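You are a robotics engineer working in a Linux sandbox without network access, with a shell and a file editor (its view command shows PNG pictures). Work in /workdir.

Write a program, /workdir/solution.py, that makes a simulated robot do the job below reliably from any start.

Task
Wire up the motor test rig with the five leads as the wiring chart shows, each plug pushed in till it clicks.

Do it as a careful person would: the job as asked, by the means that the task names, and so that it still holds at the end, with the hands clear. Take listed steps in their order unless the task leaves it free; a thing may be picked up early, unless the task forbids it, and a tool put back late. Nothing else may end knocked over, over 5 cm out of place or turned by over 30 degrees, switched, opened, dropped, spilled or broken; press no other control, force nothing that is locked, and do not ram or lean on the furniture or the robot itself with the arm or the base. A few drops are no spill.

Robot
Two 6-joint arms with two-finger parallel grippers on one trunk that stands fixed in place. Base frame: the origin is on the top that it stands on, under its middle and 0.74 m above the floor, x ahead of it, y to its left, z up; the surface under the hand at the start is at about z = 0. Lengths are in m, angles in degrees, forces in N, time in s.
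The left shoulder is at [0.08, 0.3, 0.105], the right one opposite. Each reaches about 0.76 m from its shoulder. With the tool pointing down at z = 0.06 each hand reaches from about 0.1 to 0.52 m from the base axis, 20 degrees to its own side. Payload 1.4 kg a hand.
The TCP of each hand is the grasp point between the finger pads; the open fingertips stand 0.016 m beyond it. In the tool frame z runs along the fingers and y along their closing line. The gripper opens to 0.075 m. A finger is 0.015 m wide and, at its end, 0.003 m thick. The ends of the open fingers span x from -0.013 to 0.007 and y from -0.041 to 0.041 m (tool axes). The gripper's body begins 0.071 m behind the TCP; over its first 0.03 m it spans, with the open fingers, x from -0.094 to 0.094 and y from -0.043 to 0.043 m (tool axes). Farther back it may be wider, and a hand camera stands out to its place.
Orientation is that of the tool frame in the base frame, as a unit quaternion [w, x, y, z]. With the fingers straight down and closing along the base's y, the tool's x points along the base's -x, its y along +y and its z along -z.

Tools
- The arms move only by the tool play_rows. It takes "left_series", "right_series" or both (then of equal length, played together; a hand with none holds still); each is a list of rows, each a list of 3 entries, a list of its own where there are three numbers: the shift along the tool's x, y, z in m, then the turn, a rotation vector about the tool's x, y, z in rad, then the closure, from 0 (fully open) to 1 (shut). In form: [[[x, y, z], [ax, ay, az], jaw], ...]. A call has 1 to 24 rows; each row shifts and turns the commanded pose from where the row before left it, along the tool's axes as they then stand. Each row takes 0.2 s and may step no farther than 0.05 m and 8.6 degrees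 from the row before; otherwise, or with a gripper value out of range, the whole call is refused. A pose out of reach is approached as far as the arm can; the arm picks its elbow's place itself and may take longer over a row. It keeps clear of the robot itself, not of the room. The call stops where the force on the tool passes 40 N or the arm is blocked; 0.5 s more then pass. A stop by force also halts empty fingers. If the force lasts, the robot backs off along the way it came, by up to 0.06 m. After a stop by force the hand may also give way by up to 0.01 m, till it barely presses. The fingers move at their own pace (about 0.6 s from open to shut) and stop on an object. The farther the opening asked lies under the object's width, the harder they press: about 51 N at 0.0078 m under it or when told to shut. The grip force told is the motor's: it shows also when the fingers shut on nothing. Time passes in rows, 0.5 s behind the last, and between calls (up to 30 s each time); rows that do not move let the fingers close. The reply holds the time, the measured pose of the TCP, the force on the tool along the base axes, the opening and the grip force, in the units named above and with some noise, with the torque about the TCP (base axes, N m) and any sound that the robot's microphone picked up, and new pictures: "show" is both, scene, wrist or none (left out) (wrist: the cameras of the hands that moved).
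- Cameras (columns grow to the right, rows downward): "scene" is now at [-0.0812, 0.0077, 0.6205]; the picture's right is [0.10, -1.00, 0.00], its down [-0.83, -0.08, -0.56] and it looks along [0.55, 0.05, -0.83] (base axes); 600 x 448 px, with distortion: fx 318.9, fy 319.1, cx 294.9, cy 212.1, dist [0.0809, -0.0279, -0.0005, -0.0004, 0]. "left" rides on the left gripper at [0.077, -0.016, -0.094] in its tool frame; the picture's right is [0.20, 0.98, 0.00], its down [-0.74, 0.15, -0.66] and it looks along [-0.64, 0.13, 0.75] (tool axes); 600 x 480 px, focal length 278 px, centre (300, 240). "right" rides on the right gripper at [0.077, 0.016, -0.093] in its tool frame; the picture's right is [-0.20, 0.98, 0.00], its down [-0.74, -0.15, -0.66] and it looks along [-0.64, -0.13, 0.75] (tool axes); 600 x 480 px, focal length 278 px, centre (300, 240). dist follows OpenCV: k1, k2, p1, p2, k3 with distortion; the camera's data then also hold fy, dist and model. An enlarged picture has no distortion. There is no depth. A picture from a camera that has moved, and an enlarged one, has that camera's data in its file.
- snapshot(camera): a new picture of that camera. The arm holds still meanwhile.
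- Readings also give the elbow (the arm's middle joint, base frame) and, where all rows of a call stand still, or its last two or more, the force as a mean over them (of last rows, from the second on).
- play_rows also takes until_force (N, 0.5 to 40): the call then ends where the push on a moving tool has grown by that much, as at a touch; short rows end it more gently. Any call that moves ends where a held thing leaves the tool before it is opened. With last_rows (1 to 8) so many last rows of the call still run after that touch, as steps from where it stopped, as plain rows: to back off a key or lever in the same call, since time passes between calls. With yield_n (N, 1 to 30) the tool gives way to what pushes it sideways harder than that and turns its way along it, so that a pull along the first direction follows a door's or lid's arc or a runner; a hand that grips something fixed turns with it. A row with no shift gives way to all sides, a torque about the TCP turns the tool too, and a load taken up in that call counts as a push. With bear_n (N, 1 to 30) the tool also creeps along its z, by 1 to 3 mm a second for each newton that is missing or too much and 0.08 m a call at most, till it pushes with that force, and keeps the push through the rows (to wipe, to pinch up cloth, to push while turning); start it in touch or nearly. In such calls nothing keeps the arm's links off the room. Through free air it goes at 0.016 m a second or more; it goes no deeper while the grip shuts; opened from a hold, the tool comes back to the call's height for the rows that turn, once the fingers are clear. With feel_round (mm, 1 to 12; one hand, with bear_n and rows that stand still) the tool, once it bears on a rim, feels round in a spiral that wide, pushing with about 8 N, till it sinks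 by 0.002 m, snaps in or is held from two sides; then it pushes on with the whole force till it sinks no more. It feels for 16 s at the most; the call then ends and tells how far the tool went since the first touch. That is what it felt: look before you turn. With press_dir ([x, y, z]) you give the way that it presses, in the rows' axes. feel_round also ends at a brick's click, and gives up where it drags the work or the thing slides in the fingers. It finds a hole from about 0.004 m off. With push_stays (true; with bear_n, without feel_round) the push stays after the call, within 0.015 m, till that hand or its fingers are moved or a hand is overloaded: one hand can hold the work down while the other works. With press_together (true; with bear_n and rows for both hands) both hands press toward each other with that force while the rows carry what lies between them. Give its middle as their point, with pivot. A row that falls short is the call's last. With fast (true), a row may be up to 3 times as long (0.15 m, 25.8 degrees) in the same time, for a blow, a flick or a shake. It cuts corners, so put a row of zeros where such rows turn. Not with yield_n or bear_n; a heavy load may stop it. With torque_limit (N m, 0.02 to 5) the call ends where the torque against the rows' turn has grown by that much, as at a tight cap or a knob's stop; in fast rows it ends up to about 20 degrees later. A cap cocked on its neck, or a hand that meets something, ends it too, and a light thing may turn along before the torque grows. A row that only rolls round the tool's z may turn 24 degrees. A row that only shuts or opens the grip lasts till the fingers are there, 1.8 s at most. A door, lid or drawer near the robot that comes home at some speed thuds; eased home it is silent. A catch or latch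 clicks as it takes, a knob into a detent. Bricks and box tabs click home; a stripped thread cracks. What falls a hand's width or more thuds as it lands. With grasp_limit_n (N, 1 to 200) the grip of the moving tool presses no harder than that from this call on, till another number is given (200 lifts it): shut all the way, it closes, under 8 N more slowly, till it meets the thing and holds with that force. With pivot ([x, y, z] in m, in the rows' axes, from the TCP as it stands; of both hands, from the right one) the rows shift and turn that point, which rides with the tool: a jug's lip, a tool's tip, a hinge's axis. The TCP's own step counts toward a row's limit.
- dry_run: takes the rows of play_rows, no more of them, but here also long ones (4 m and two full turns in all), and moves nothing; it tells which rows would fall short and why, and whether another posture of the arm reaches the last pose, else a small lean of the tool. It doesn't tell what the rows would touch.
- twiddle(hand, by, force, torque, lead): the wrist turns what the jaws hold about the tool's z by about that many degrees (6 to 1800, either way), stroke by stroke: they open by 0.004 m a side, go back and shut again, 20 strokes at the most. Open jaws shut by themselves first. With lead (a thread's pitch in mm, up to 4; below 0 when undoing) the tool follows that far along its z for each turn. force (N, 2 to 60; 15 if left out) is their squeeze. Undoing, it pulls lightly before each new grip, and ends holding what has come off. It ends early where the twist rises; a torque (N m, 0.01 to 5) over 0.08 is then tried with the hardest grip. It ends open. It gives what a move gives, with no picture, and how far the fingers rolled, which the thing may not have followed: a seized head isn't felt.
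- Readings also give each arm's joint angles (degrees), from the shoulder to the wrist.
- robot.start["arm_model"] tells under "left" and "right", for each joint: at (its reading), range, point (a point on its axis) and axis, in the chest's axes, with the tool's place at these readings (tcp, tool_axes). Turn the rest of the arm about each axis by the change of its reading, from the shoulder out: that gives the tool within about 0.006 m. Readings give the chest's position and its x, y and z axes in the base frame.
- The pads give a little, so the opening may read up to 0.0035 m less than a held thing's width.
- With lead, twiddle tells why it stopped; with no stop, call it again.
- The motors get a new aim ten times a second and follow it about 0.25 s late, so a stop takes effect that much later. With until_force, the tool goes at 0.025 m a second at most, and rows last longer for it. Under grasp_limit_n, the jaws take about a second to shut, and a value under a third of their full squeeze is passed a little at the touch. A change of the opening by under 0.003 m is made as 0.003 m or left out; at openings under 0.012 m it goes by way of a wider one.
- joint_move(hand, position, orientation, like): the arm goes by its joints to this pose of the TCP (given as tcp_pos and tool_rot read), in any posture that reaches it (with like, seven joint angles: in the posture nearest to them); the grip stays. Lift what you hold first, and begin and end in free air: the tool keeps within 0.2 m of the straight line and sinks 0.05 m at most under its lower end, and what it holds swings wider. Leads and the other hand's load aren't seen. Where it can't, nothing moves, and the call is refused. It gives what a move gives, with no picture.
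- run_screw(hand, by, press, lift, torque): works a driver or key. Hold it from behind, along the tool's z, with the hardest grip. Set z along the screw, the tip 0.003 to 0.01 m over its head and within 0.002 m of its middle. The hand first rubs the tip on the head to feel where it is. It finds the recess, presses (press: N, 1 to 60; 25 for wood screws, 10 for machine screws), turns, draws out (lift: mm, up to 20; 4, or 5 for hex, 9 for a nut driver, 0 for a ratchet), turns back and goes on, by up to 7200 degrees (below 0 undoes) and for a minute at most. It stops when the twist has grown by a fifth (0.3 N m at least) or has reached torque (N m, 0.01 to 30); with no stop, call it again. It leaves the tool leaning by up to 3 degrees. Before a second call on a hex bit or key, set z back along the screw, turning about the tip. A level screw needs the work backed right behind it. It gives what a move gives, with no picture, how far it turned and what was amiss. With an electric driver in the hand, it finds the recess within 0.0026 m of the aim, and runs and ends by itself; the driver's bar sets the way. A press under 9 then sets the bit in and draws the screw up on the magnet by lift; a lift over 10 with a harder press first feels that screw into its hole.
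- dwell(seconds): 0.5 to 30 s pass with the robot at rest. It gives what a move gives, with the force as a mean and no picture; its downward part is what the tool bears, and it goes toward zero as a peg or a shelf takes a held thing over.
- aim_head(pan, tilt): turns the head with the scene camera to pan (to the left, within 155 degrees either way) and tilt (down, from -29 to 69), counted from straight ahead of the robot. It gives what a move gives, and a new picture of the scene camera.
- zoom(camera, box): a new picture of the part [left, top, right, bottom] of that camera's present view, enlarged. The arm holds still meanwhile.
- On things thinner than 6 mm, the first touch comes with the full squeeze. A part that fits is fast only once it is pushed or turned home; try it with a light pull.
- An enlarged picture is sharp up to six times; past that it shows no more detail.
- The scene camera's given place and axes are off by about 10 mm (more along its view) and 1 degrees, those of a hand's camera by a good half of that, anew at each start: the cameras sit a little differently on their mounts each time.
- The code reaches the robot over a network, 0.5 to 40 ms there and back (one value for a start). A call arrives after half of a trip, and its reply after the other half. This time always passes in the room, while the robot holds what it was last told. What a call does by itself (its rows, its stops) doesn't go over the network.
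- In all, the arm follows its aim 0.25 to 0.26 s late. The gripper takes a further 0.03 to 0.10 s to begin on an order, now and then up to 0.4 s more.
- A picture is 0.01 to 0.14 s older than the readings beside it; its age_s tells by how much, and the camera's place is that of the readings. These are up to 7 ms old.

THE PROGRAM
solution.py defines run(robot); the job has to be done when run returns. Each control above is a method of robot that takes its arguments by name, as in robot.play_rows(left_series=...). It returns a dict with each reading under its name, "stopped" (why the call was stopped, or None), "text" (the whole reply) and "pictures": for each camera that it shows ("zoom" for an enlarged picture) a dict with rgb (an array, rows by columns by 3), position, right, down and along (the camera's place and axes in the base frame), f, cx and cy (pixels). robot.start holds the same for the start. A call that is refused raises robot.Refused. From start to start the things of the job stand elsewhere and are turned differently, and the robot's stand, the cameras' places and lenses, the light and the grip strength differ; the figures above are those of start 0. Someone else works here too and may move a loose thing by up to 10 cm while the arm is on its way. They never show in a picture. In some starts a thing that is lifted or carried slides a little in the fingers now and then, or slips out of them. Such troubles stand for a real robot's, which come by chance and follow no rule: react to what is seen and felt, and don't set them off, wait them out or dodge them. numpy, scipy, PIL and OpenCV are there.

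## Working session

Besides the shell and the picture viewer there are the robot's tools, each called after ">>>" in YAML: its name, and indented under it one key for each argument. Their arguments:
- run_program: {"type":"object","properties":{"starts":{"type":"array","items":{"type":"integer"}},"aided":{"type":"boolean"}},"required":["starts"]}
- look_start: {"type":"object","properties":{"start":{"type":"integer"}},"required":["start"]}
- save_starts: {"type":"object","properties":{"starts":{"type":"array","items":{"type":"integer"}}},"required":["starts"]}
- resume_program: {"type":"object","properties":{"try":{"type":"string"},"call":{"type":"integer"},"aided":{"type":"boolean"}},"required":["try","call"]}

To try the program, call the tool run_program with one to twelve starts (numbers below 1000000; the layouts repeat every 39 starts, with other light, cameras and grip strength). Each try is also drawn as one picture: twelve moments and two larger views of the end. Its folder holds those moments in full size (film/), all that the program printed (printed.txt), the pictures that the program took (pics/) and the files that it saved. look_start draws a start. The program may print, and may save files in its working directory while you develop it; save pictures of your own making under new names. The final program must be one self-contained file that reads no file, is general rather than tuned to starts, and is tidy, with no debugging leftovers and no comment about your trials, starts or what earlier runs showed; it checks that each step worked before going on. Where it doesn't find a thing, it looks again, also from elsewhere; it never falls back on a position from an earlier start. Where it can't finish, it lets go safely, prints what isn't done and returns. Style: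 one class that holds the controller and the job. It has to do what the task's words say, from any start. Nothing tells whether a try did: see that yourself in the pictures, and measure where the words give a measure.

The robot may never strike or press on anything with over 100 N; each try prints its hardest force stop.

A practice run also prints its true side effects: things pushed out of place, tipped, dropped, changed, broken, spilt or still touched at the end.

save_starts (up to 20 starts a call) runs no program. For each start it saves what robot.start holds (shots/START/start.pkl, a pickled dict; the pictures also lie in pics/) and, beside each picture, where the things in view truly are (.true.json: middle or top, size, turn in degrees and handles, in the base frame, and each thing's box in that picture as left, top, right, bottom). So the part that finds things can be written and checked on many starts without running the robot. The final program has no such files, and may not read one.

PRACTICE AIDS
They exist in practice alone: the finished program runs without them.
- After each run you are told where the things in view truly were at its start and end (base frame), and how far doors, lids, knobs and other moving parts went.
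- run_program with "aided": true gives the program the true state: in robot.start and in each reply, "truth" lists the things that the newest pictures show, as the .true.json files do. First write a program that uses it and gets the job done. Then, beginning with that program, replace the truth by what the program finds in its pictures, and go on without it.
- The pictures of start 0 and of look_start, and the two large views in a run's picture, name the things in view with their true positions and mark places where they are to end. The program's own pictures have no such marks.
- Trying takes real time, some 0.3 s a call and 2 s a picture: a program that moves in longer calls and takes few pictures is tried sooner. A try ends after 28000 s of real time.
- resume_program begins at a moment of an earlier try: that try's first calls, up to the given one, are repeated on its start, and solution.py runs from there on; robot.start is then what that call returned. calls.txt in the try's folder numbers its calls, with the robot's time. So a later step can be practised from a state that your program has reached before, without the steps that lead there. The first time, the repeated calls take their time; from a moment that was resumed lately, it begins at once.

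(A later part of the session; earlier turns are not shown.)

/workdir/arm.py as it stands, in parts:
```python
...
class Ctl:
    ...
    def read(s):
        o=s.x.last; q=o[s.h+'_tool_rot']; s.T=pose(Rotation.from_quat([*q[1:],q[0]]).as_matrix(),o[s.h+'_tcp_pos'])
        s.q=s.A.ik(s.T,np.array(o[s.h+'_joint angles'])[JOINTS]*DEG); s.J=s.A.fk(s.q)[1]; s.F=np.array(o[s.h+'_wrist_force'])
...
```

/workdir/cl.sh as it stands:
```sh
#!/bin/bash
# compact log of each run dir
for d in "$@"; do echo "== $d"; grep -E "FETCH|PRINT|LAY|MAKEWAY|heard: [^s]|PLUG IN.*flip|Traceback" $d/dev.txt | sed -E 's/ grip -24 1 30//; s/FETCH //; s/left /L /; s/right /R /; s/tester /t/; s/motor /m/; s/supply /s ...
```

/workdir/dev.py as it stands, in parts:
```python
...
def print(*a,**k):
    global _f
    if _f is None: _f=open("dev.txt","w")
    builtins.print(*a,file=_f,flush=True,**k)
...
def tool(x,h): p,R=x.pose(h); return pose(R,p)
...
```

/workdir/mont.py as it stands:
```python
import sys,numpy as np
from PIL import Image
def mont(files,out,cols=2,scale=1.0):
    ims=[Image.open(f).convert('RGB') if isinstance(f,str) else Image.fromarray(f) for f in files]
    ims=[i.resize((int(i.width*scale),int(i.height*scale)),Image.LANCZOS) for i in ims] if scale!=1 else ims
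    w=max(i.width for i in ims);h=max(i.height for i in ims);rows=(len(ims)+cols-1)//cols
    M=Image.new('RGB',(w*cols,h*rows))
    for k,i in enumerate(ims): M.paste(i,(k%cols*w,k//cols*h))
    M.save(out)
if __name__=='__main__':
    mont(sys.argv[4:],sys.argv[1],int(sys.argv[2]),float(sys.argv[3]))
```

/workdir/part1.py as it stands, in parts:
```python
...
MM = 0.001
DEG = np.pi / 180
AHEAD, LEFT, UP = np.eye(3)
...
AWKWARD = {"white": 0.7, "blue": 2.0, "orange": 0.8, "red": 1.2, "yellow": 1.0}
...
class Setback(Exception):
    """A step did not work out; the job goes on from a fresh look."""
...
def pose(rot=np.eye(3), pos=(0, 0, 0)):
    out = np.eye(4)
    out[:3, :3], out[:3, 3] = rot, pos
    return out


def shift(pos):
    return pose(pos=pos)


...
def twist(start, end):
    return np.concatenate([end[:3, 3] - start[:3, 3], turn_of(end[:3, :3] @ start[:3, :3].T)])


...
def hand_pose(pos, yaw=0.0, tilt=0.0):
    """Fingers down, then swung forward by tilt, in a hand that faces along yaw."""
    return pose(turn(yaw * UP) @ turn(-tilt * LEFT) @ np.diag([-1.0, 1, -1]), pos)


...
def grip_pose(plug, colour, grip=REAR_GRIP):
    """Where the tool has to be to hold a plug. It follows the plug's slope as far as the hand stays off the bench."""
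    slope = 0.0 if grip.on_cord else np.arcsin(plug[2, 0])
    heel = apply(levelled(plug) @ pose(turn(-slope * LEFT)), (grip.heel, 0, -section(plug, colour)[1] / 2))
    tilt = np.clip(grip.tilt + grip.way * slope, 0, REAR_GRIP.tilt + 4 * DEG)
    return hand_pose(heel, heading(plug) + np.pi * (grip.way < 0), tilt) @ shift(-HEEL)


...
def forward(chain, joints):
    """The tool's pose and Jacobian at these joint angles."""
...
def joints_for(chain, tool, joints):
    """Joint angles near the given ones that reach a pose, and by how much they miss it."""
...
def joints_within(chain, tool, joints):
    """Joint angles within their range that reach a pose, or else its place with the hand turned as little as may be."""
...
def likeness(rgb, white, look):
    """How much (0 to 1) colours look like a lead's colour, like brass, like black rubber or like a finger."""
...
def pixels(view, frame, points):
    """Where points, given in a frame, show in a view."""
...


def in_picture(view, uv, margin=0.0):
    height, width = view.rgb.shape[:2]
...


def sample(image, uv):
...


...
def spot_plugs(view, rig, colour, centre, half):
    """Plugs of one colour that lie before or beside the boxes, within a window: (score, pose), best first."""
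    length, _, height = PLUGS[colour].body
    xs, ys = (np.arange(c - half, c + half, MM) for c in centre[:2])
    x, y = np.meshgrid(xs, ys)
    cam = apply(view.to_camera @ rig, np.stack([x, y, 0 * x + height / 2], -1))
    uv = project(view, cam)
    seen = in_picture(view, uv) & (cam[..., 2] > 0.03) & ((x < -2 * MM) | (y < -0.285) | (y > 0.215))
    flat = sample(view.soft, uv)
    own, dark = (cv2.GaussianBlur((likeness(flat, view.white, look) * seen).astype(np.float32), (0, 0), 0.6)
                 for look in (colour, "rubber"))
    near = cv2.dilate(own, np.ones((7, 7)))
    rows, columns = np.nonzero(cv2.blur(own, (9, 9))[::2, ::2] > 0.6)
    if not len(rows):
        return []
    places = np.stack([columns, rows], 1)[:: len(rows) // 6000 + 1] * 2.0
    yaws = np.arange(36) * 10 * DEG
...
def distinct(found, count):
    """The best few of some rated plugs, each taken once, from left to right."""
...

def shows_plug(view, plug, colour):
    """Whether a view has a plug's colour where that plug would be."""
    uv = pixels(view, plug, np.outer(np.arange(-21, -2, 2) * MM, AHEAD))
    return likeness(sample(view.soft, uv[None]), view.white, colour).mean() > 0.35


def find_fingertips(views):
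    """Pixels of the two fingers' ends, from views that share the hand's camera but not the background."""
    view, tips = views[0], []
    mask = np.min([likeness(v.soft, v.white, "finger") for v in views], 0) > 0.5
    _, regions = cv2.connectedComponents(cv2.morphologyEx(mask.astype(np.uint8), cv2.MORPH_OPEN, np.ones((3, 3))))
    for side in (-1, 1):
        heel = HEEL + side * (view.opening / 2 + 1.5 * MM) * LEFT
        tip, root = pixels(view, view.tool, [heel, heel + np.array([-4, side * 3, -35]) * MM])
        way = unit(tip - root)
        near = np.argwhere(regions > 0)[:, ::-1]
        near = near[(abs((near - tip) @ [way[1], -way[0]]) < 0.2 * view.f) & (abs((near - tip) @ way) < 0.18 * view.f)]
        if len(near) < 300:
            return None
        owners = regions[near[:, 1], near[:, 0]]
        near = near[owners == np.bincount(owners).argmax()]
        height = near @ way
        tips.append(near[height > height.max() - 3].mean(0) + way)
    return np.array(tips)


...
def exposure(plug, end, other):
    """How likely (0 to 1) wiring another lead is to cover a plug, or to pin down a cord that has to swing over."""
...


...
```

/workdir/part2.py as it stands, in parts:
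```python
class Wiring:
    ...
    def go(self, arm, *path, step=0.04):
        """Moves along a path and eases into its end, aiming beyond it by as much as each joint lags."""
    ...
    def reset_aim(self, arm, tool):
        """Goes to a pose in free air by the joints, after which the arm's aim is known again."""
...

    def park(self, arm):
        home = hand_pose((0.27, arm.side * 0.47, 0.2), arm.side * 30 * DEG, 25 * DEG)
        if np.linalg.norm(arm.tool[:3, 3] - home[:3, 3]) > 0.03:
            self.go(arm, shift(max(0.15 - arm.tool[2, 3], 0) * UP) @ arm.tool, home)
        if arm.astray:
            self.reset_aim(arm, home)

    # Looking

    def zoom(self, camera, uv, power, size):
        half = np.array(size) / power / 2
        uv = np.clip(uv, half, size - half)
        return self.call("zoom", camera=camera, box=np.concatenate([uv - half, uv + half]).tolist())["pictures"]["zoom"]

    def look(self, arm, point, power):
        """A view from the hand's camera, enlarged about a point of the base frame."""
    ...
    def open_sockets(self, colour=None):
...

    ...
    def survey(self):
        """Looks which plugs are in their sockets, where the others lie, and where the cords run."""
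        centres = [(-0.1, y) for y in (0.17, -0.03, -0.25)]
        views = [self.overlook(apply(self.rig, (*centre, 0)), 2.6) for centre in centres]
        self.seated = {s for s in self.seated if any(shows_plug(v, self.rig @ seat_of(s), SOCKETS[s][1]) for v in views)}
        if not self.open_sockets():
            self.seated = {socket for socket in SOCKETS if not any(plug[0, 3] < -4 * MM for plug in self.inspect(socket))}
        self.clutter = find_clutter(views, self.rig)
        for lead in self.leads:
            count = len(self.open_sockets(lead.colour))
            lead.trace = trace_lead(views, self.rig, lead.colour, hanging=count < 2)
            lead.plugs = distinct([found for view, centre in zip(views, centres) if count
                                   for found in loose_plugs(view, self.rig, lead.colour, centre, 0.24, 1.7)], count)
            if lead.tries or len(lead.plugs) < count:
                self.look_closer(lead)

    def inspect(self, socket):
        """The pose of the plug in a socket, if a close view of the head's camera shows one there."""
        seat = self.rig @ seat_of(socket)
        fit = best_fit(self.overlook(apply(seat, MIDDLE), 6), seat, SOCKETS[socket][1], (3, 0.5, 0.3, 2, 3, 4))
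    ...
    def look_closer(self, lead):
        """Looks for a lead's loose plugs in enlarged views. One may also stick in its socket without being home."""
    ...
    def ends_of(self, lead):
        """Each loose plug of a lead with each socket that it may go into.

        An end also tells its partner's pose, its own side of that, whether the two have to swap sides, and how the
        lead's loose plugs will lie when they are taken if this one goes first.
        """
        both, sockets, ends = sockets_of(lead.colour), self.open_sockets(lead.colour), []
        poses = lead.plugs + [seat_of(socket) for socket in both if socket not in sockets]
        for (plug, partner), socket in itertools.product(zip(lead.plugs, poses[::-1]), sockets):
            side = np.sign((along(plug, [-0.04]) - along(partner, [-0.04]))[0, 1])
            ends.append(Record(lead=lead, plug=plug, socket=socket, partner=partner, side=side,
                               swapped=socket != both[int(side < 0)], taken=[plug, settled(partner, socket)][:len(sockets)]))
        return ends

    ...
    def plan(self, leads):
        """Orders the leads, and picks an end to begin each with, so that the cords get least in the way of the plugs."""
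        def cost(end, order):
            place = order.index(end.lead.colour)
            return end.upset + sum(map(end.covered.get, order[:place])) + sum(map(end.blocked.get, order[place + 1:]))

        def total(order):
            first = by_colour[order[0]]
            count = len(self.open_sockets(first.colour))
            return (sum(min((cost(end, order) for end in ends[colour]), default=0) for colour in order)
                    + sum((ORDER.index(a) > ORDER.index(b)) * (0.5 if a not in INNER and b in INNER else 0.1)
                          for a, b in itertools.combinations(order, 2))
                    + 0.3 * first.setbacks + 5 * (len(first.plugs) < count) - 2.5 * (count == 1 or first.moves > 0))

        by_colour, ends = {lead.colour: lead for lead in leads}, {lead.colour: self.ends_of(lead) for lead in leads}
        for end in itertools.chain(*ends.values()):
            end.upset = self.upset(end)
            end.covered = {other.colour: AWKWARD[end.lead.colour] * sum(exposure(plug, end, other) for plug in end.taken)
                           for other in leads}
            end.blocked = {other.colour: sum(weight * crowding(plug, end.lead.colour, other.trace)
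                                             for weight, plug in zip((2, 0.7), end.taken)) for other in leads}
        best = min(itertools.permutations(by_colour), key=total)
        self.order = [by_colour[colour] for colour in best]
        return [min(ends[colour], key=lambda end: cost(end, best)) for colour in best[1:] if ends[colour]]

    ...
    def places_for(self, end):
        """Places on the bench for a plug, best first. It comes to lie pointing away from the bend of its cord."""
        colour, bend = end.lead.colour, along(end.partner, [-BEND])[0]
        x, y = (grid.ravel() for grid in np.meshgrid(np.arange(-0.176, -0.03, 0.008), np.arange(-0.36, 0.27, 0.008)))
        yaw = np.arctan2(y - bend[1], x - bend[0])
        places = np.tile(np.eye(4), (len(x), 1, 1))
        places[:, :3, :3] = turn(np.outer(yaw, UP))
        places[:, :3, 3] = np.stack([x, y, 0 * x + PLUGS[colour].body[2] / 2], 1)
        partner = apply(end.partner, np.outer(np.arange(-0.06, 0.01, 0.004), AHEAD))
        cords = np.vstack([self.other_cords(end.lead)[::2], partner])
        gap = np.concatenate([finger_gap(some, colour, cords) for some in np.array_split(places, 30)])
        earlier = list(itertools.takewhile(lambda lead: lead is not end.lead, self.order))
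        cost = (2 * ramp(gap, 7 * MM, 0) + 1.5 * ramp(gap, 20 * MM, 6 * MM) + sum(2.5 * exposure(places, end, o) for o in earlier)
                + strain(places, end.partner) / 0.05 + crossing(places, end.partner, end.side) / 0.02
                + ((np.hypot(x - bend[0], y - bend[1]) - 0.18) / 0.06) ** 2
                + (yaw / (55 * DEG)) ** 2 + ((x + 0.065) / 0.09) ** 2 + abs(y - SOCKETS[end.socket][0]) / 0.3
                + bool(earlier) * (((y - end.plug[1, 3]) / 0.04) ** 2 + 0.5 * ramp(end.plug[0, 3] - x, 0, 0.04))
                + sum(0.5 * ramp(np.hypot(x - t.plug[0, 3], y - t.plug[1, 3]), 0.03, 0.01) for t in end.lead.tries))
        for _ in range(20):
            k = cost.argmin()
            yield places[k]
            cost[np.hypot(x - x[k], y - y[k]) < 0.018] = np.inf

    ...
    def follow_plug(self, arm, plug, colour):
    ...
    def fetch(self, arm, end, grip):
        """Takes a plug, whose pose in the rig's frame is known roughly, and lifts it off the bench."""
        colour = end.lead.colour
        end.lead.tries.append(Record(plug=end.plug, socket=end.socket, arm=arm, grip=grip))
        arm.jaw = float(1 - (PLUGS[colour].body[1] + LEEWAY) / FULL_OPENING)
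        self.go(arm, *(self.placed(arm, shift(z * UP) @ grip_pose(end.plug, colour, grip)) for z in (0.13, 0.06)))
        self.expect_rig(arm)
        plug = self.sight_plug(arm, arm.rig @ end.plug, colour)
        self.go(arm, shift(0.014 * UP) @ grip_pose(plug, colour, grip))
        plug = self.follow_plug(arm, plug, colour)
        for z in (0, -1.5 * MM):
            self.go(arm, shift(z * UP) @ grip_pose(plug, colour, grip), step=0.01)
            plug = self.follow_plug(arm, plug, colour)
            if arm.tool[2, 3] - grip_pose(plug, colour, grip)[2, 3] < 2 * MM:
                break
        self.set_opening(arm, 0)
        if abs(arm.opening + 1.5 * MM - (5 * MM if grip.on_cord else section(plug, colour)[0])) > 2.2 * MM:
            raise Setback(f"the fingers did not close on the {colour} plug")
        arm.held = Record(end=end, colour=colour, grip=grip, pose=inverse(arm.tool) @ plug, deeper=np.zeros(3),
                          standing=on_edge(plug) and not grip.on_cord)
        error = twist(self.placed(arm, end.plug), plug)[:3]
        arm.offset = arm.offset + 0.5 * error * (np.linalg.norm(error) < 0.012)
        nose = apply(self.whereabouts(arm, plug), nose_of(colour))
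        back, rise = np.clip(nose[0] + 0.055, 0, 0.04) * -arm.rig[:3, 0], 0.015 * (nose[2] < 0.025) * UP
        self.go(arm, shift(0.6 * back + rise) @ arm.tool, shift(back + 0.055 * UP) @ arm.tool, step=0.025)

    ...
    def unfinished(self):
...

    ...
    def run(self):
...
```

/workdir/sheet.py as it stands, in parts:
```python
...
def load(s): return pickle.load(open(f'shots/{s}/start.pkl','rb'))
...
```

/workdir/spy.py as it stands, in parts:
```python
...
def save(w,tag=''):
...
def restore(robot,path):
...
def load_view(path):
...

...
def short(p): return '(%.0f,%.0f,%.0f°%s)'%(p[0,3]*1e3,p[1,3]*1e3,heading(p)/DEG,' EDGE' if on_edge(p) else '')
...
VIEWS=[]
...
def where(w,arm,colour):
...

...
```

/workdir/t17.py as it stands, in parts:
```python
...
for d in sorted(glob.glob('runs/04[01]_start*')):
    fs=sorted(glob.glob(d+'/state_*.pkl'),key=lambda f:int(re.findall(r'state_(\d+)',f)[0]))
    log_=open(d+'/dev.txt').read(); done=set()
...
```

```bash
cd /workdir; cat > t23.py <<'EOF'
from job import *
import pickle,glob,os,re
from PIL import Image
D={}
for d in sorted(glob.glob('runs/04*_start*')):
    s=int(d.split('start')[1])%39; st=sorted(glob.glob(d+'/state_*.pkl'),key=lambda f:int(re.findall(r'\d+',f)[-1]))
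    if len(st)>1 and glob.glob(d+'/dbg/*_top.jpg') and int(re.findall(r'\d+',st[0])[-1])<40: D[s]=(d,st[1])
ims=[]
for s in sorted(D):
    d,f=D[s]; tr={l.colour:l.trace for l in pickle.load(open(f,'rb'))[1]['leads']}; out=[]
    for a,b in itertools.combinations(('yellow','orange','white','blue','red'),2):
        A,B=(tr[c][(tr[c][:,0]>-0.29)&(abs(tr[c][:,1]+.05)<.3)] for c in (a,b))
        if len(A) and len(B):
            dd=cKDTree(A[:,:2]).query(B[:,:2])[0]
            if (dd<0.0062).sum()>1:
                out.append(a[0]+b[0]+str((dd<0.0062).sum())); c=B[dd<0.0062].mean(0)
                im=Image.open(sorted(glob.glob(d+'/dbg/*_top.jpg'))[0]); u,v=int((0.38-c[1])*1e3),int((0.07-c[0])*1e3)
                im=np.array(im.crop((u-45,v-80,u+45,v+55)).resize((180,270),Image.LANCZOS)); cv2.putText(im,f'{s}',(2,16),0,.6,(0,0,0),2); ims.append(im)
    print(s,*out,end=' | ')
while len(ims)%9: ims.append(0*ims[0])
Image.fromarray(np.vstack([np.hstack(ims[i:i+9]) for i in range(0,len(ims),9)])).save('m.png')
EOF
python3 t23.py; python3 -c "
import pickle;m=pickle.load(open('/workdir/shots/0/start.pkl','rb'))['arm_model']['left'];print(m['range'])"
```

```text
0 ow34 | 1 wb12 | 2 yo34 wb8 | 3 | 4 wb10 | 5 br21 | 6 | 7 | 8 ow52 | 9 yo41 wb7 | 10 yo13 wb10 | 11 ow46 | 12 ow33 wb9 | 13 ow42 | 14 | 15 yo25 wb6 | 16 wb11 | 17 ow22 | 18 yo49 wb19 | 19 ow42 | 20 yo625 | 24 yo151 wb308 | 25 ow367 | 28 wb88 | 32 yo465 wb265 | [[-148.0, 173.0], [-88.0, 118.0], [0.0, 0.0], [2.0, 175.0], [-88.0, 88.0], [2.0, 178.0], [-118.0, 118.0]]
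```

View /workdir/m.png

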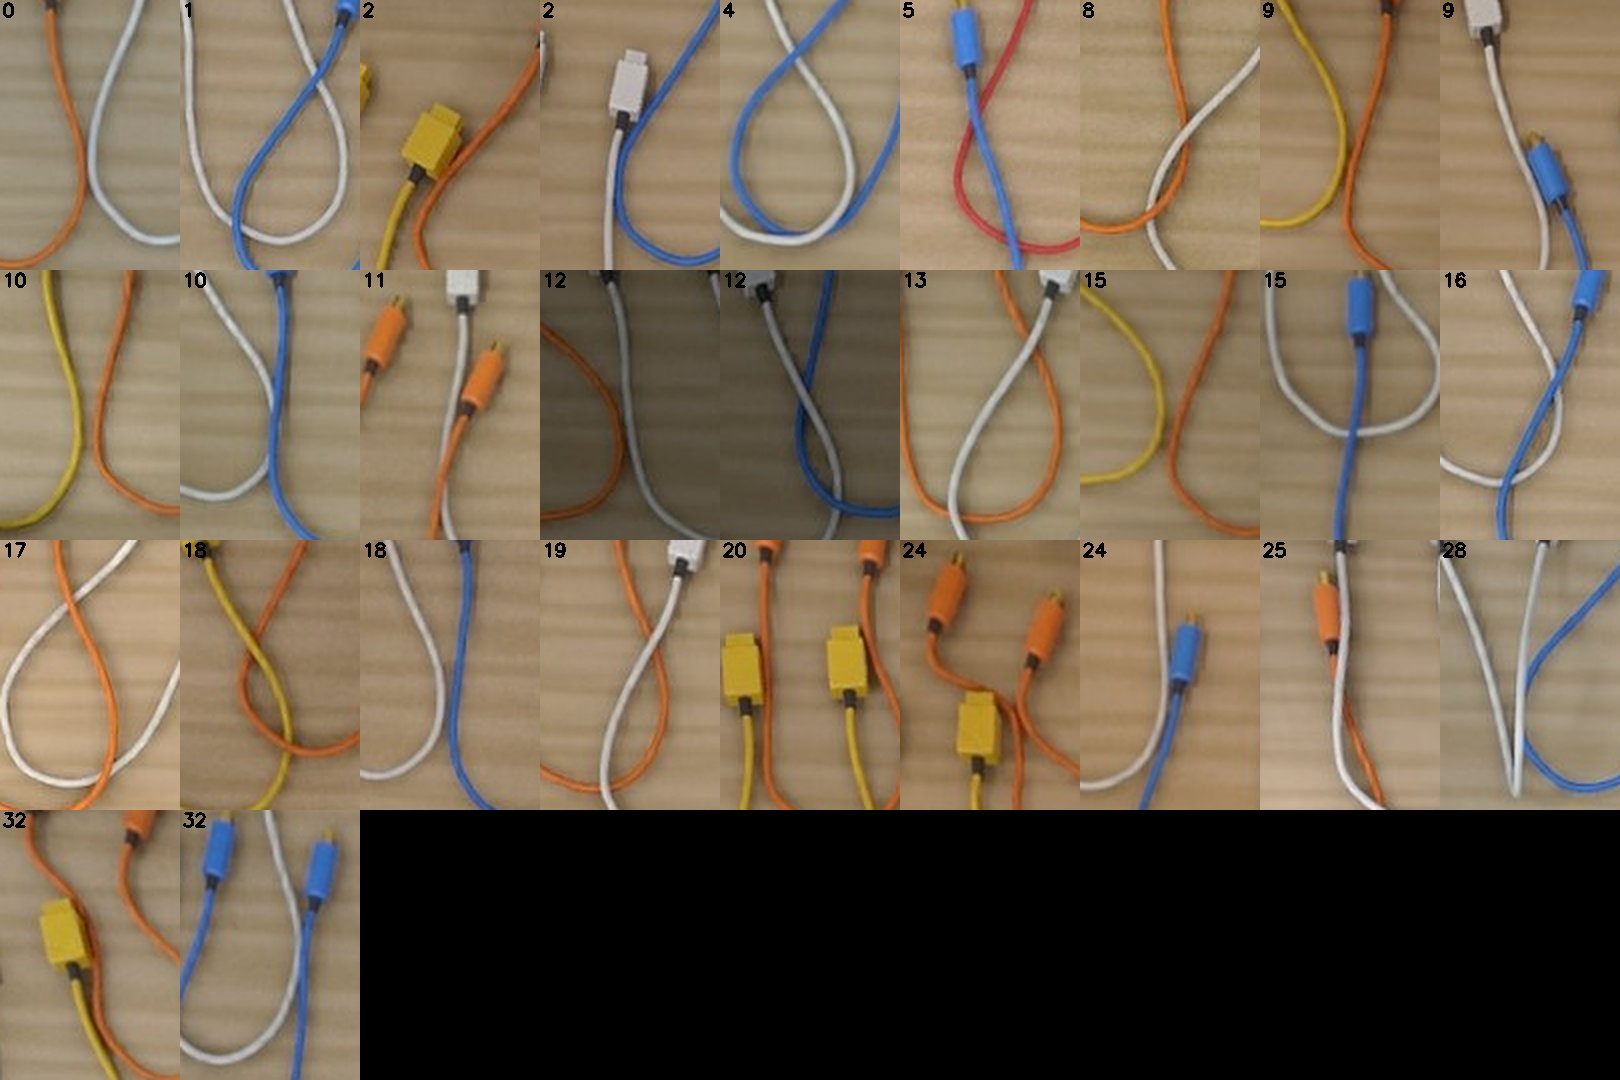

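```bash
cd /workdir; awk '$1>=589 && $1<=598' runs/043_start50/dev.txt | cut -c1-150; ./cl.sh runs/043_start{43,48,53,56,58} | cut -c1-900; python3 mont.py m.png 4 0.66 $(ls runs/043_start50/dbg/059*_plug.jpg)
```

```text
 589 FETCH right orange (-18,-114,-23°) grip -24 1 30 to motor C
 590   go right [350.4 -30.2  75.7] miss [-1.1 -0.1  3.9  0.7  0.5  0.2] F [ 0.9 -0.7  1.4] w 23.8
 591     plug orange 0.37 [360.3 -38.    4.2][ 0.   6.2 -8. ] in grip [-11.8  -3.3 -64.1][ 0.1  5.3 12.9]
 591    sight off [-14.7   2.3  -0.5   8.1  21.7   4.7]
 592   go right [341.  -32.7  38.4] miss [ 0.2 -1.3  1.7  0.3 -0.4 -0. ] F [-3.4 -1.3  0.5] w 23.8
 593     plug orange 0.98 [361.4 -37.4   6. ][  0.2  23.4 -15.6] in grip [  6.2   2.  -12.1][-0.4  0.4  0.5]
 594   go right [342.8 -32.2  26.7] miss [-1.8 -1.4 12.   0.2 -0.6 -0.5] F [-4.  -0.6  7.5] w 23.8
 595     plug orange 0.96 [361.4 -37.    5.3][  0.   23.4 -15.5] in grip [  6.    2.3 -11.9][-0.5  0.6  0.4]
 596   go right [342.8 -31.8  24.5] miss [-1.7 -2.  14.   0.  -0.6 -0.6] F [-5.4  0.5  9.7] w 23.8
 597     plug orange 0.98 [361.4 -37.1   5.1][ -0.   23.5 -15.6] in grip [  5.9   2.3 -11.9][-0.5  0.7  0.4]
 598 PRINT the fingers did not close on the orange plug
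== runs/043_start43
WAY| 30 L o(-64,-9,-10) tC|>(-96,-8,-27)| 48 R b(-53,-209,-22) mA| 87 L b(-13,-179,-26) grip -50 1 30 tA|>(-32,-144,13)| 109 L b(-30,-138,16) tA| 142 L w(-47,-51,20) tS| 173 R w(-14,-104,11) mS| 222 L o(-95,-5,-18) tC| 253 L o(-50,52,22) mC|flip| 284 R r(-76,-281,-15) mB| 317 R r(-88,-336,-47) tB|flip| 350 L y(-79,158,24) tP| 381 L y(-98,208,54) sO| 456 !yellow plug does not go into sO|>(-48,120,19)| 468 L y(-45,122,25) sO|
== runs/043_start48
 30 L w(-35,-45,10) tS| 71 R w(-26,-97,10) mS| 102 R b(-91,-175,23) mA| 133 R b(-97,-97,50) tA| 164 L o(-89,12,-4) tC| 195 R o(-78,76,40) mC|flip| 234 R r(-48,-273,-9) mB| 248 !red plug sits too far back in the fingers|>(-80,-256,11)| 261 R r(-81,-254,12) mB| 300 R r(-58,-325,-32) tB|flip| 331 L y(-70,187,18) sO| 372 L y(-37,125,-7) tP| 380 !L arm was stopped: stopped in row 7 (left hand): the held | 390 L y(-35,110,-13) tP|
== runs/043_start53
WAY| 30 R b(-145,-138,-1) tA|>(-160,-128,15)|WAY| 49 L w(-107,-26,9) tS|>(-128,-32,20)|WAY| 69 L o(-78,22,11) tC|>(-104,16,-4)| 89 R b(-136,-172,13) mA| 120 R b(-146,-97,56) tA| 151 L w(-128,-39,14) tS| 198 R w(-97,-75,14) grip -13 1 0 mS| 204 !white plug is not where it was| 213 L w(-78,-120,-39) mS| 244 L o(-100,13,-3) tC| 275 R o(-84,82,44) mC|flip| 306 R r(-31,-282,28) mB| 345 R r(-17,-332,-22) tB|flip| 376 L y(-61,169,-29) tP| 415 L y(-39,213,40) sO|
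== runs/043_start56
WAY| 30 L w(-69,-30,-35) tS|>(-104,-16,-21)|WAY| 50 L w(-100,-69,-22) mS|>(-128,-64,-35)| 70 R b(-50,-196,-6) mA| 101 L b(-33,-137,4) tA| 134 R w(-123,-58,-17) mS| 148 !white plug sits too far back in the fingers|>(-136,-48,-32)| 162 L w(-134,-50,-10) mS| 201 R w(-105,-8,59) tS| 234 L o(-73,49,9) tC| 265 R o(-84,91,44) mC|flip| 296 R r(-42,-311,-6) mB| 335 R r(-53,-363,-41) tB|flip| 366 L y(-98,171,-30) sO| 399 L y(-108,81,-55) tP|
== runs/043_start58
 30 R w(-84,-72,-23) mS| 61 R w(-68,-8,42) tS| 99 R r(-77,-280,32) mB| 145 R r(-49,-332,-31) tB|flip|WAY| 176 L o(-40,31,7) tC|>(-72,32,-6)| 194 R b(-57,-113,-15) tA| 249 R b(-25,-193,-44) grip -68 1 30 mA| 251 !blue plug is not where it was| 258 L b(-25,-193,-46) grip -68 1 30 mA|>(-40,-32,-19)| 331 # ['heard: pop, pop']|WAY| 345 L w(-67,-95,-92) mS| 347 !white plug is not where it was|WAY| 361 R w(-67,-93,-92) grip -56 -1 0 mS| 365 !white plug is not where it was| 382 R b(-33,-200,-56) mA| 430 R r(-27,-135,-38) mB| 465 R w(-46,-110,-18) grip -13 1 30 mS|>(-104,-208,-53)| 486 R w(-111,-208,-60) mS| 517 L o(-67,31,-5) tC| 548 R o(-50,84,30) mC|flip| 581 L y(-94,156,-22) sO| 620 L y(-100,74,-52) tP|
```

View /workdir/m.png

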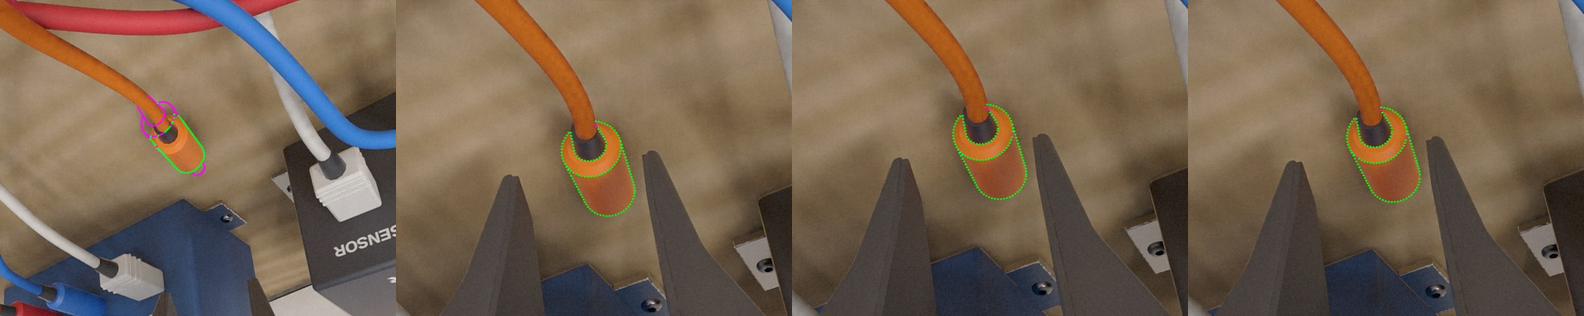

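```bash
cd /workdir; cat > t24.py <<'EOF'
import sys,os; os.makedirs('tmp/w',exist_ok=True); os.chdir('tmp/w'); sys.path.insert(0,'/workdir')
from spy import *
class R:
    start=None
    class Refused(Exception): pass
    def dry_run(s,**k): return dict(text='',time=0)
def load(run,n):
    w=restore(R(),f'{run}/state_{n}.pkl')
    fs=[f for f in sorted(glob.glob(f'/workdir/runs/{run}/views/*.pkl')) if int(f[-8:-4])>n]
    it=iter(fs)
    def ov(*a):
        v=load_view(next(it)); VIEWS.append(v); return v
    w.overlook=ov; w.survey(); return w
if __name__=='__main__':
    w=load(sys.argv[1],int(sys.argv[2])); leads=w.unfinished(); E={}
    eo=w.ends_of
    def keep_ends(l): E.setdefault(l.colour,eo(l)); return E[l.colour]
    w.ends_of=keep_ends; w.plan(leads); print(''.join(l.colour[0] for l in w.order))
    for c in E:
        for e in E[c]:
            if e.upset<4: print(c,short(e.plug),e.socket,'up %.1f'%e.upset,'cov',{k[0]:round(float(v),1) for k,v in e.covered.items() if v>.05 and k!=c},'blk',{k[0]:round(float(v),1) for k,v in e.blocked.items() if v>.05 and k!=c})
EOF
ls runs/043_start58/state_* | sed 's/.*_//' | sort -n | tr '\n' ' '; python3 t24.py 043_start58 26; python3 t24.py 043_start58 95;  python3 mont.py m.png 4 0.5 $(ls runs/043_start58/dbg/*_top.jpg | head -12)
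```

```text
26.pkl 38.pkl 57.pkl 69.pkl 88.pkl 107.pkl 134.pkl 153.pkl 172.pkl 190.pkl 202.pkl 245.pkl 252.pkl 334.pkl 348.pkl 369.pkl 390.pkl 409.pkl 440.pkl 459.pkl 480.pkl 494.pkl 513.pkl 525.pkl 544.pkl 556.pkl 577.pkl 589.pkl 616.pkl 628.pkl 663.pkl Traceback (most recent call last):
  File "/workdir/t24.py", line 15, in <module>
    w=load(sys.argv[1],int(sys.argv[2])); leads=w.unfinished(); E={}
  File "/workdir/t24.py", line 13, in load
    w.overlook=ov; w.survey(); return w
                   ~~~~~~~~^^
  File "/workdir/spy.py", line 76, in w
    fn0(*a,**k); return fn(*a,**k)
    ~~~^^^^^^^^
  File "/workdir/spy.py", line 110, in <lambda>
    before(Wiring,'survey',lambda s:(save(s),VIEWS.clear()))
                                     ~~~~^^^
  File "/workdir/spy.py", line 55, in save
    pickle.dump((N[0],d,w.robot.start),open(f'state_{N[0]}.pkl','wb')); log('state',tag,'real %.0f'%(time.time()-T0))
    ~~~~~~~~~~~^^^^^^^^^^^^^^^^^^^^^^^^^^^^^^^^^^^^^^^^^^^^^^^^^^^^^^^
AttributeError: Can't get local object 'load.<locals>.ov'
Traceback (most recent call last):
  File "/workdir/t24.py", line 15, in <module>
    w=load(sys.argv[1],int(sys.argv[2])); leads=w.unfinished(); E={}
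  File "/workdir/t24.py", line 8, in load
    w=restore(R(),f'{run}/state_{n}.pkl')
  File "/workdir/spy.py", line 57, in restore
    w=Wiring.__new__(Wiring); N[0],d,start=pickle.load(open('/workdir/runs/'+path,'rb')); w.__dict__.update(d)
                                                       ~~~~^^^^^^^^^^^^^^^^^^^^^^^^^^^^
FileNotFoundError: [Errno 2] No such file or directory: '/workdir/runs/043_start58/state_95.pkl'
```

```bash
cd /workdir; sed -i 's/^from spy import \*$/from spy import *\nimport spy; spy.save=lambda *a:None/' t24.py;  python3 t24.py 043_start58 26; python3 t24.py 043_start58 88
```

```text
wbory
white (-70,-12,-16°) tester SENSOR up 1.7 cov {'b': 0.8, 'o': 0.6, 'r': 0.6} blk {'b': 0.6}
white (-84,-72,-23°) tester SENSOR up 2.0 cov {'b': 1.4, 'o': 0.8, 'r': 1.4} blk {}
white (-84,-72,-23°) motor SENSOR up 0.0 cov {'b': 1.4, 'o': 1.0, 'r': 1.4} blk {}
blue (-57,-113,-15°) tester A up 0.0 cov {'w': 0.8, 'o': 2.4, 'r': 2.4} blk {}
blue (-70,-163,-14°) motor A up 0.0 cov {'w': 2.4, 'o': 2.3, 'r': 2.4} blk {}
orange (-40,31,7°) tester C up 0.7 cov {'b': 0.8, 'y': 0.8} blk {}
red (-77,-280,32°) motor B up 0.7 cov {} blk {}
yellow (-94,156,-22°) supply OUTPUT up 0.0 cov {} blk {'o': 0.7}
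yellow (-113,108,-22°) tester POWER up 0.0 cov {} blk {}
rboy
blue (-57,-113,-15°) tester A up 2.3 cov {'o': 1.8, 'r': 0.8} blk {}
blue (-57,-113,-15°) motor A up 3.0 cov {'o': 4.0, 'r': 4.0} blk {}
orange (-40,31,8°) tester C up 0.7 cov {'b': 0.8, 'y': 0.8} blk {}
red (-77,-280,32°) motor B up 0.7 cov {} blk {}
yellow (-94,156,-22°) supply OUTPUT up 0.0 cov {} blk {'o': 0.7}
yellow (-113,108,-22°) tester POWER up 0.0 cov {} blk {}
```

View /workdir/m.png

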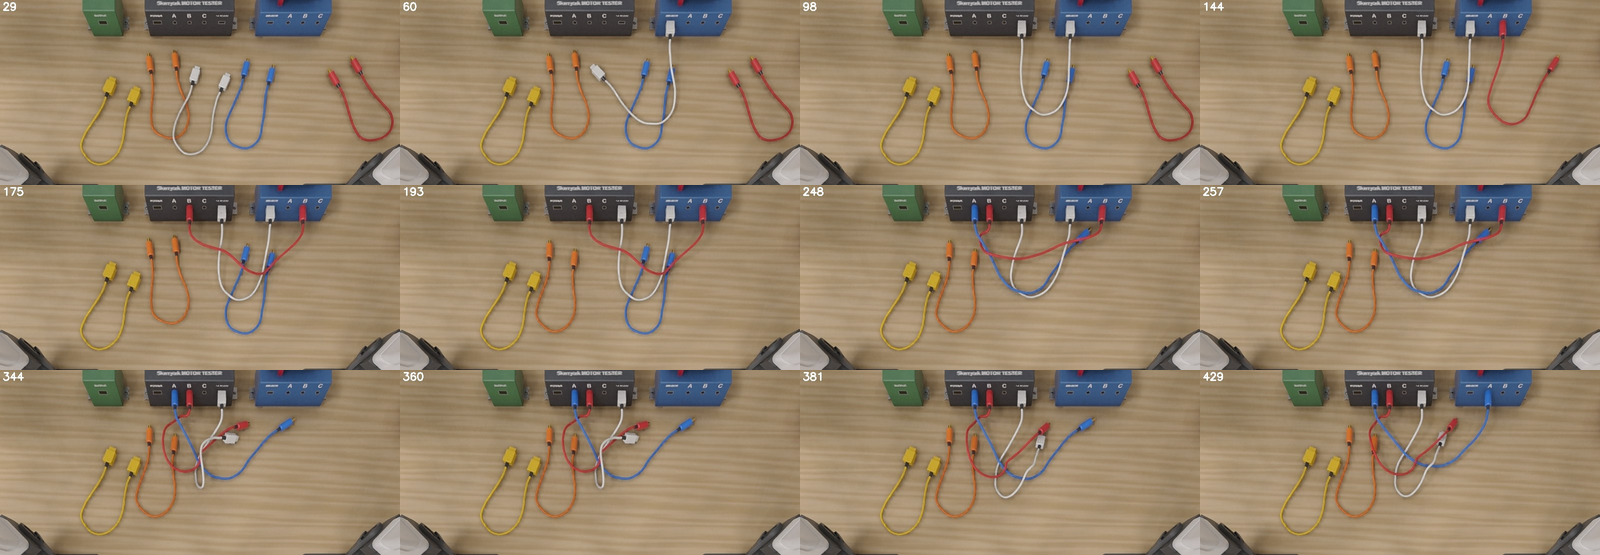

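```bash
cd /workdir; cat > ed.py <<'EOF'
class Ed:
    def __init__(s,f): s.f=f; s.p=open(f).read()
    def rep(s,a,b):
        assert s.p.count(a)==1,(s.p.count(a),a); s.p=s.p.replace(a,b)
    def between(s,a,b,new):
        i=s.p.index(a); j=s.p.index(b,i) if b else len(s.p); s.p=s.p[:i]+new+s.p[j:]
    def save(s):
        open(s.f,'w').write(s.p); open('job.py','w').write(open('part1.py').read()+open('part2.py').read())
EOF
python3 - <<'EOF'
from ed import Ed
e=Ed('part2.py')
e.between('    def park(self, arm):','    # Looking','''    def park(self, arm):
        """Takes a hand out of the way. Half of the way is found by the joints, so that the wrist turns back as it came."""
        home = hand_pose((0.27, arm.side * 0.47, 0.2), arm.side * 30 * DEG, 25 * DEG)
        if np.linalg.norm(arm.tool[:3, 3] - home[:3, 3]) > 0.03:
            above = shift(max(0.15 - arm.tool[2, 3], 0) * UP) @ arm.tool
            middle = (joints_within(arm.chain, above, arm.joints) + joints_for(arm.chain, home, arm.chain.at)[0]) / 2
            self.go(arm, above, pose(forward(arm.chain, middle)[0][:3, :3], (above[:3, 3] + home[:3, 3]) / 2), home)
        if arm.astray or np.linalg.norm(twist(arm.tool, home)) > 0.15:
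            self.reset_aim(arm, home)

''')
e.rep('''            count = len(self.open_sockets(lead.colour))
            lead.trace =''','''            count, earlier = len(self.open_sockets(lead.colour)), lead.plugs
            lead.trace =''')
e.rep('''                self.look_closer(lead)
''','''                self.look_closer(lead)
            if len(lead.plugs) < count:
                hidden = [(0, plug) for plug in earlier if any(shows_plug(v, self.rig @ plug, lead.colour) for v in views)]
                lead.plugs = distinct([(1, plug) for plug in lead.plugs] + hidden, count)
''')
e.rep('''        """Looks which plugs are in their sockets, where the others lie, and where the cords run."""''',
'''        """Looks which plugs are in their sockets, where the others lie, and where the cords run.

        A plug that a cord has come to hide in part is taken to lie as before, as long as its colour still shows there.
        """''')
e.rep('''        end.lead.tries.append(Record(plug=end.plug, socket=end.socket, arm=arm, grip=grip))
''','''        end.lead.tries.append(Record(plug=end.plug, socket=end.socket, arm=arm, grip=grip))
        end.lead.plugs = []
''')
e.rep('''        for z in (0, -1.5 * MM):
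            self.go(arm, shift(z * UP) @ grip_pose(plug, colour, grip), step=0.01)
            plug = self.follow_plug(arm, plug, colour)
            if arm.tool[2, 3] - grip_pose(plug, colour, grip)[2, 3] < 2 * MM:
                break
''','''        for z in (0, -1.5 * MM):
            self.go(arm, shift(z * UP) @ grip_pose(plug, colour, grip), step=0.01)
            plug = self.follow_plug(arm, plug, colour)
            short = arm.tool[2, 3] - grip_pose(plug, colour, grip)[2, 3]
            if short < 2 * MM:
                break
            if short > 10 * MM and arm.force[2] > 5:
                raise Setback(f"the hand does not get down to the {colour} plug")
''')
e.rep('''                    + 0.3 * first.setbacks + 5 * (len(first.plugs) < count) - 2.5 * (count == 1 or first.moves > 0))
''','''                    + 0.5 * first.setbacks - 2.5 * (len(self.open_sockets(first.colour)) == 1 or first.moves > 0))
''')
e.rep('''            count = len(self.open_sockets(first.colour))
            return (sum(min''','''            return (sum(min''')
e.rep('''        for (plug, partner), socket in itertools.product(zip(lead.plugs, poses[::-1]), sockets):
''','''        for (plug, partner), socket in itertools.product(zip(lead.plugs, poses[::-1]), sockets * (len(poses) == 2)):
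''')
e.rep('''            end.covered = {other.colour: AWKWARD[end.lead.colour] * sum(exposure(plug, end, other) for plug in end.taken)
                           for other in leads}
''','''            spots = list(zip((1, 0.6, 0.4), end.taken + [end.partner] * (len(end.taken) - 1)))
            end.covered = {other.colour: AWKWARD[end.lead.colour] * sum(share * exposure(p, end, other) for share, p in spots)
                           for other in leads}
''')
e.rep('''                + ((np.hypot(x - bend[0], y - bend[1]) - 0.18) / 0.06) ** 2
''','''                + (stretch / np.where((stretch > 0) & (len(end.taken) == 1), 0.12, 0.06)) ** 2
''')
e.rep('''        yaw = np.arctan2(y - bend[1], x - bend[0])
''','''        yaw, stretch = np.arctan2(y - bend[1], x - bend[0]), np.hypot(x - bend[0], y - bend[1]) - 0.18
''')
e.save()
e=Ed('part1.py')
e.rep('''    seen = in_picture(view, uv) & (cam[..., 2] > 0.03) & ((x < -2 * MM) | (y < -0.285) | (y > 0.215))
''','''    beside = (y < -0.285) | (y > 0.215) | (abs(abs(y) - 0.108) < 0.02)
    seen = in_picture(view, uv) & (cam[..., 2] > 0.03) & ((x < -2 * MM) | beside)
''')
e.rep('lie before or beside the boxes','lie before, beside or between the boxes')
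e.between('def shows_plug(','def find_fingertips','''def shows_plug(view, plug, colour):
    """Whether a view has a plug's colour where that plug would be."""
    x, y = np.meshgrid(np.arange(-21, -2, 2) * MM, np.array([-4, 0, 4]) * MM)
    return likeness(sample(view.soft, pixels(view, plug, np.stack([x, y, 0 * x], -1))), view.white, colour).mean() > 0.3


''')
e.save()
EOF
python3 t24.py 043_start58 26 | head -1; python3 t24.py 043_start58 88 | head -4; python3 t24.py 043_start50 $(ls runs/043_start50/state_* | sed 's/.*_//;s/.pkl//' | sort -n | tail -3 | head -1); tail -3 tmp/w/dev.txt; grep -h "go " runs/043*/dev.txt | awk '{print}' | python3 -c "
import sys,re
n=0
for l in sys.stdin:
    v=[float(x) for x in re.findall(r'-?\d+\.\d*',l)]
    if len(v)>=13 and v[5]>8 and v[11]>4: print(l.strip()[:130])
" | head
```

```text
wbory
bory
blue (-57,-113,-15°) tester A up 0.0 cov {'o': 2.4, 'r': 2.4} blk {}
blue (-70,-164,-15°) motor A up 0.0 cov {'o': 2.3, 'r': 2.4} blk {}
orange (-40,31,8°) tester C up 0.7 cov {'b': 0.8, 'y': 0.8} blk {}
o
orange (23,-99,-3°) motor C up 0.0 cov {} blk {}
 795 CLOSER orange ['(23,-99,-3°)']
 795 SURVEY seated 9 o(23,-99,-3°)0.0
 795   plan o
120   go right [294.5 -20.5  16.4] miss [ 0.5  1.   8.8  0.2 -0.4  0.2] F [-2.2  0.9  7.7] w 28.1
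122   go right [294.9 -20.8  14.5] miss [ 0.5  1.8 10.5  0.4 -0.3  0.2] F [-3.1 -1.6  9.7] w 28.1
594   go right [342.8 -32.2  26.7] miss [-1.8 -1.4 12.   0.2 -0.6 -0.5] F [-4.  -0.6  7.5] w 23.8
596   go right [342.8 -31.8  24.5] miss [-1.7 -2.  14.   0.  -0.6 -0.6] F [-5.4  0.5  9.7] w 23.8
```

```bash
cd /workdir; sed -i 's/if short > 10 \* MM and arm.force\[2\] > 5:/if short > 8 * MM and arm.force[2] > 5:/' part2.py; cat part1.py part2.py > job.py; python3 -c "import job"
```

```text
(no output)
```

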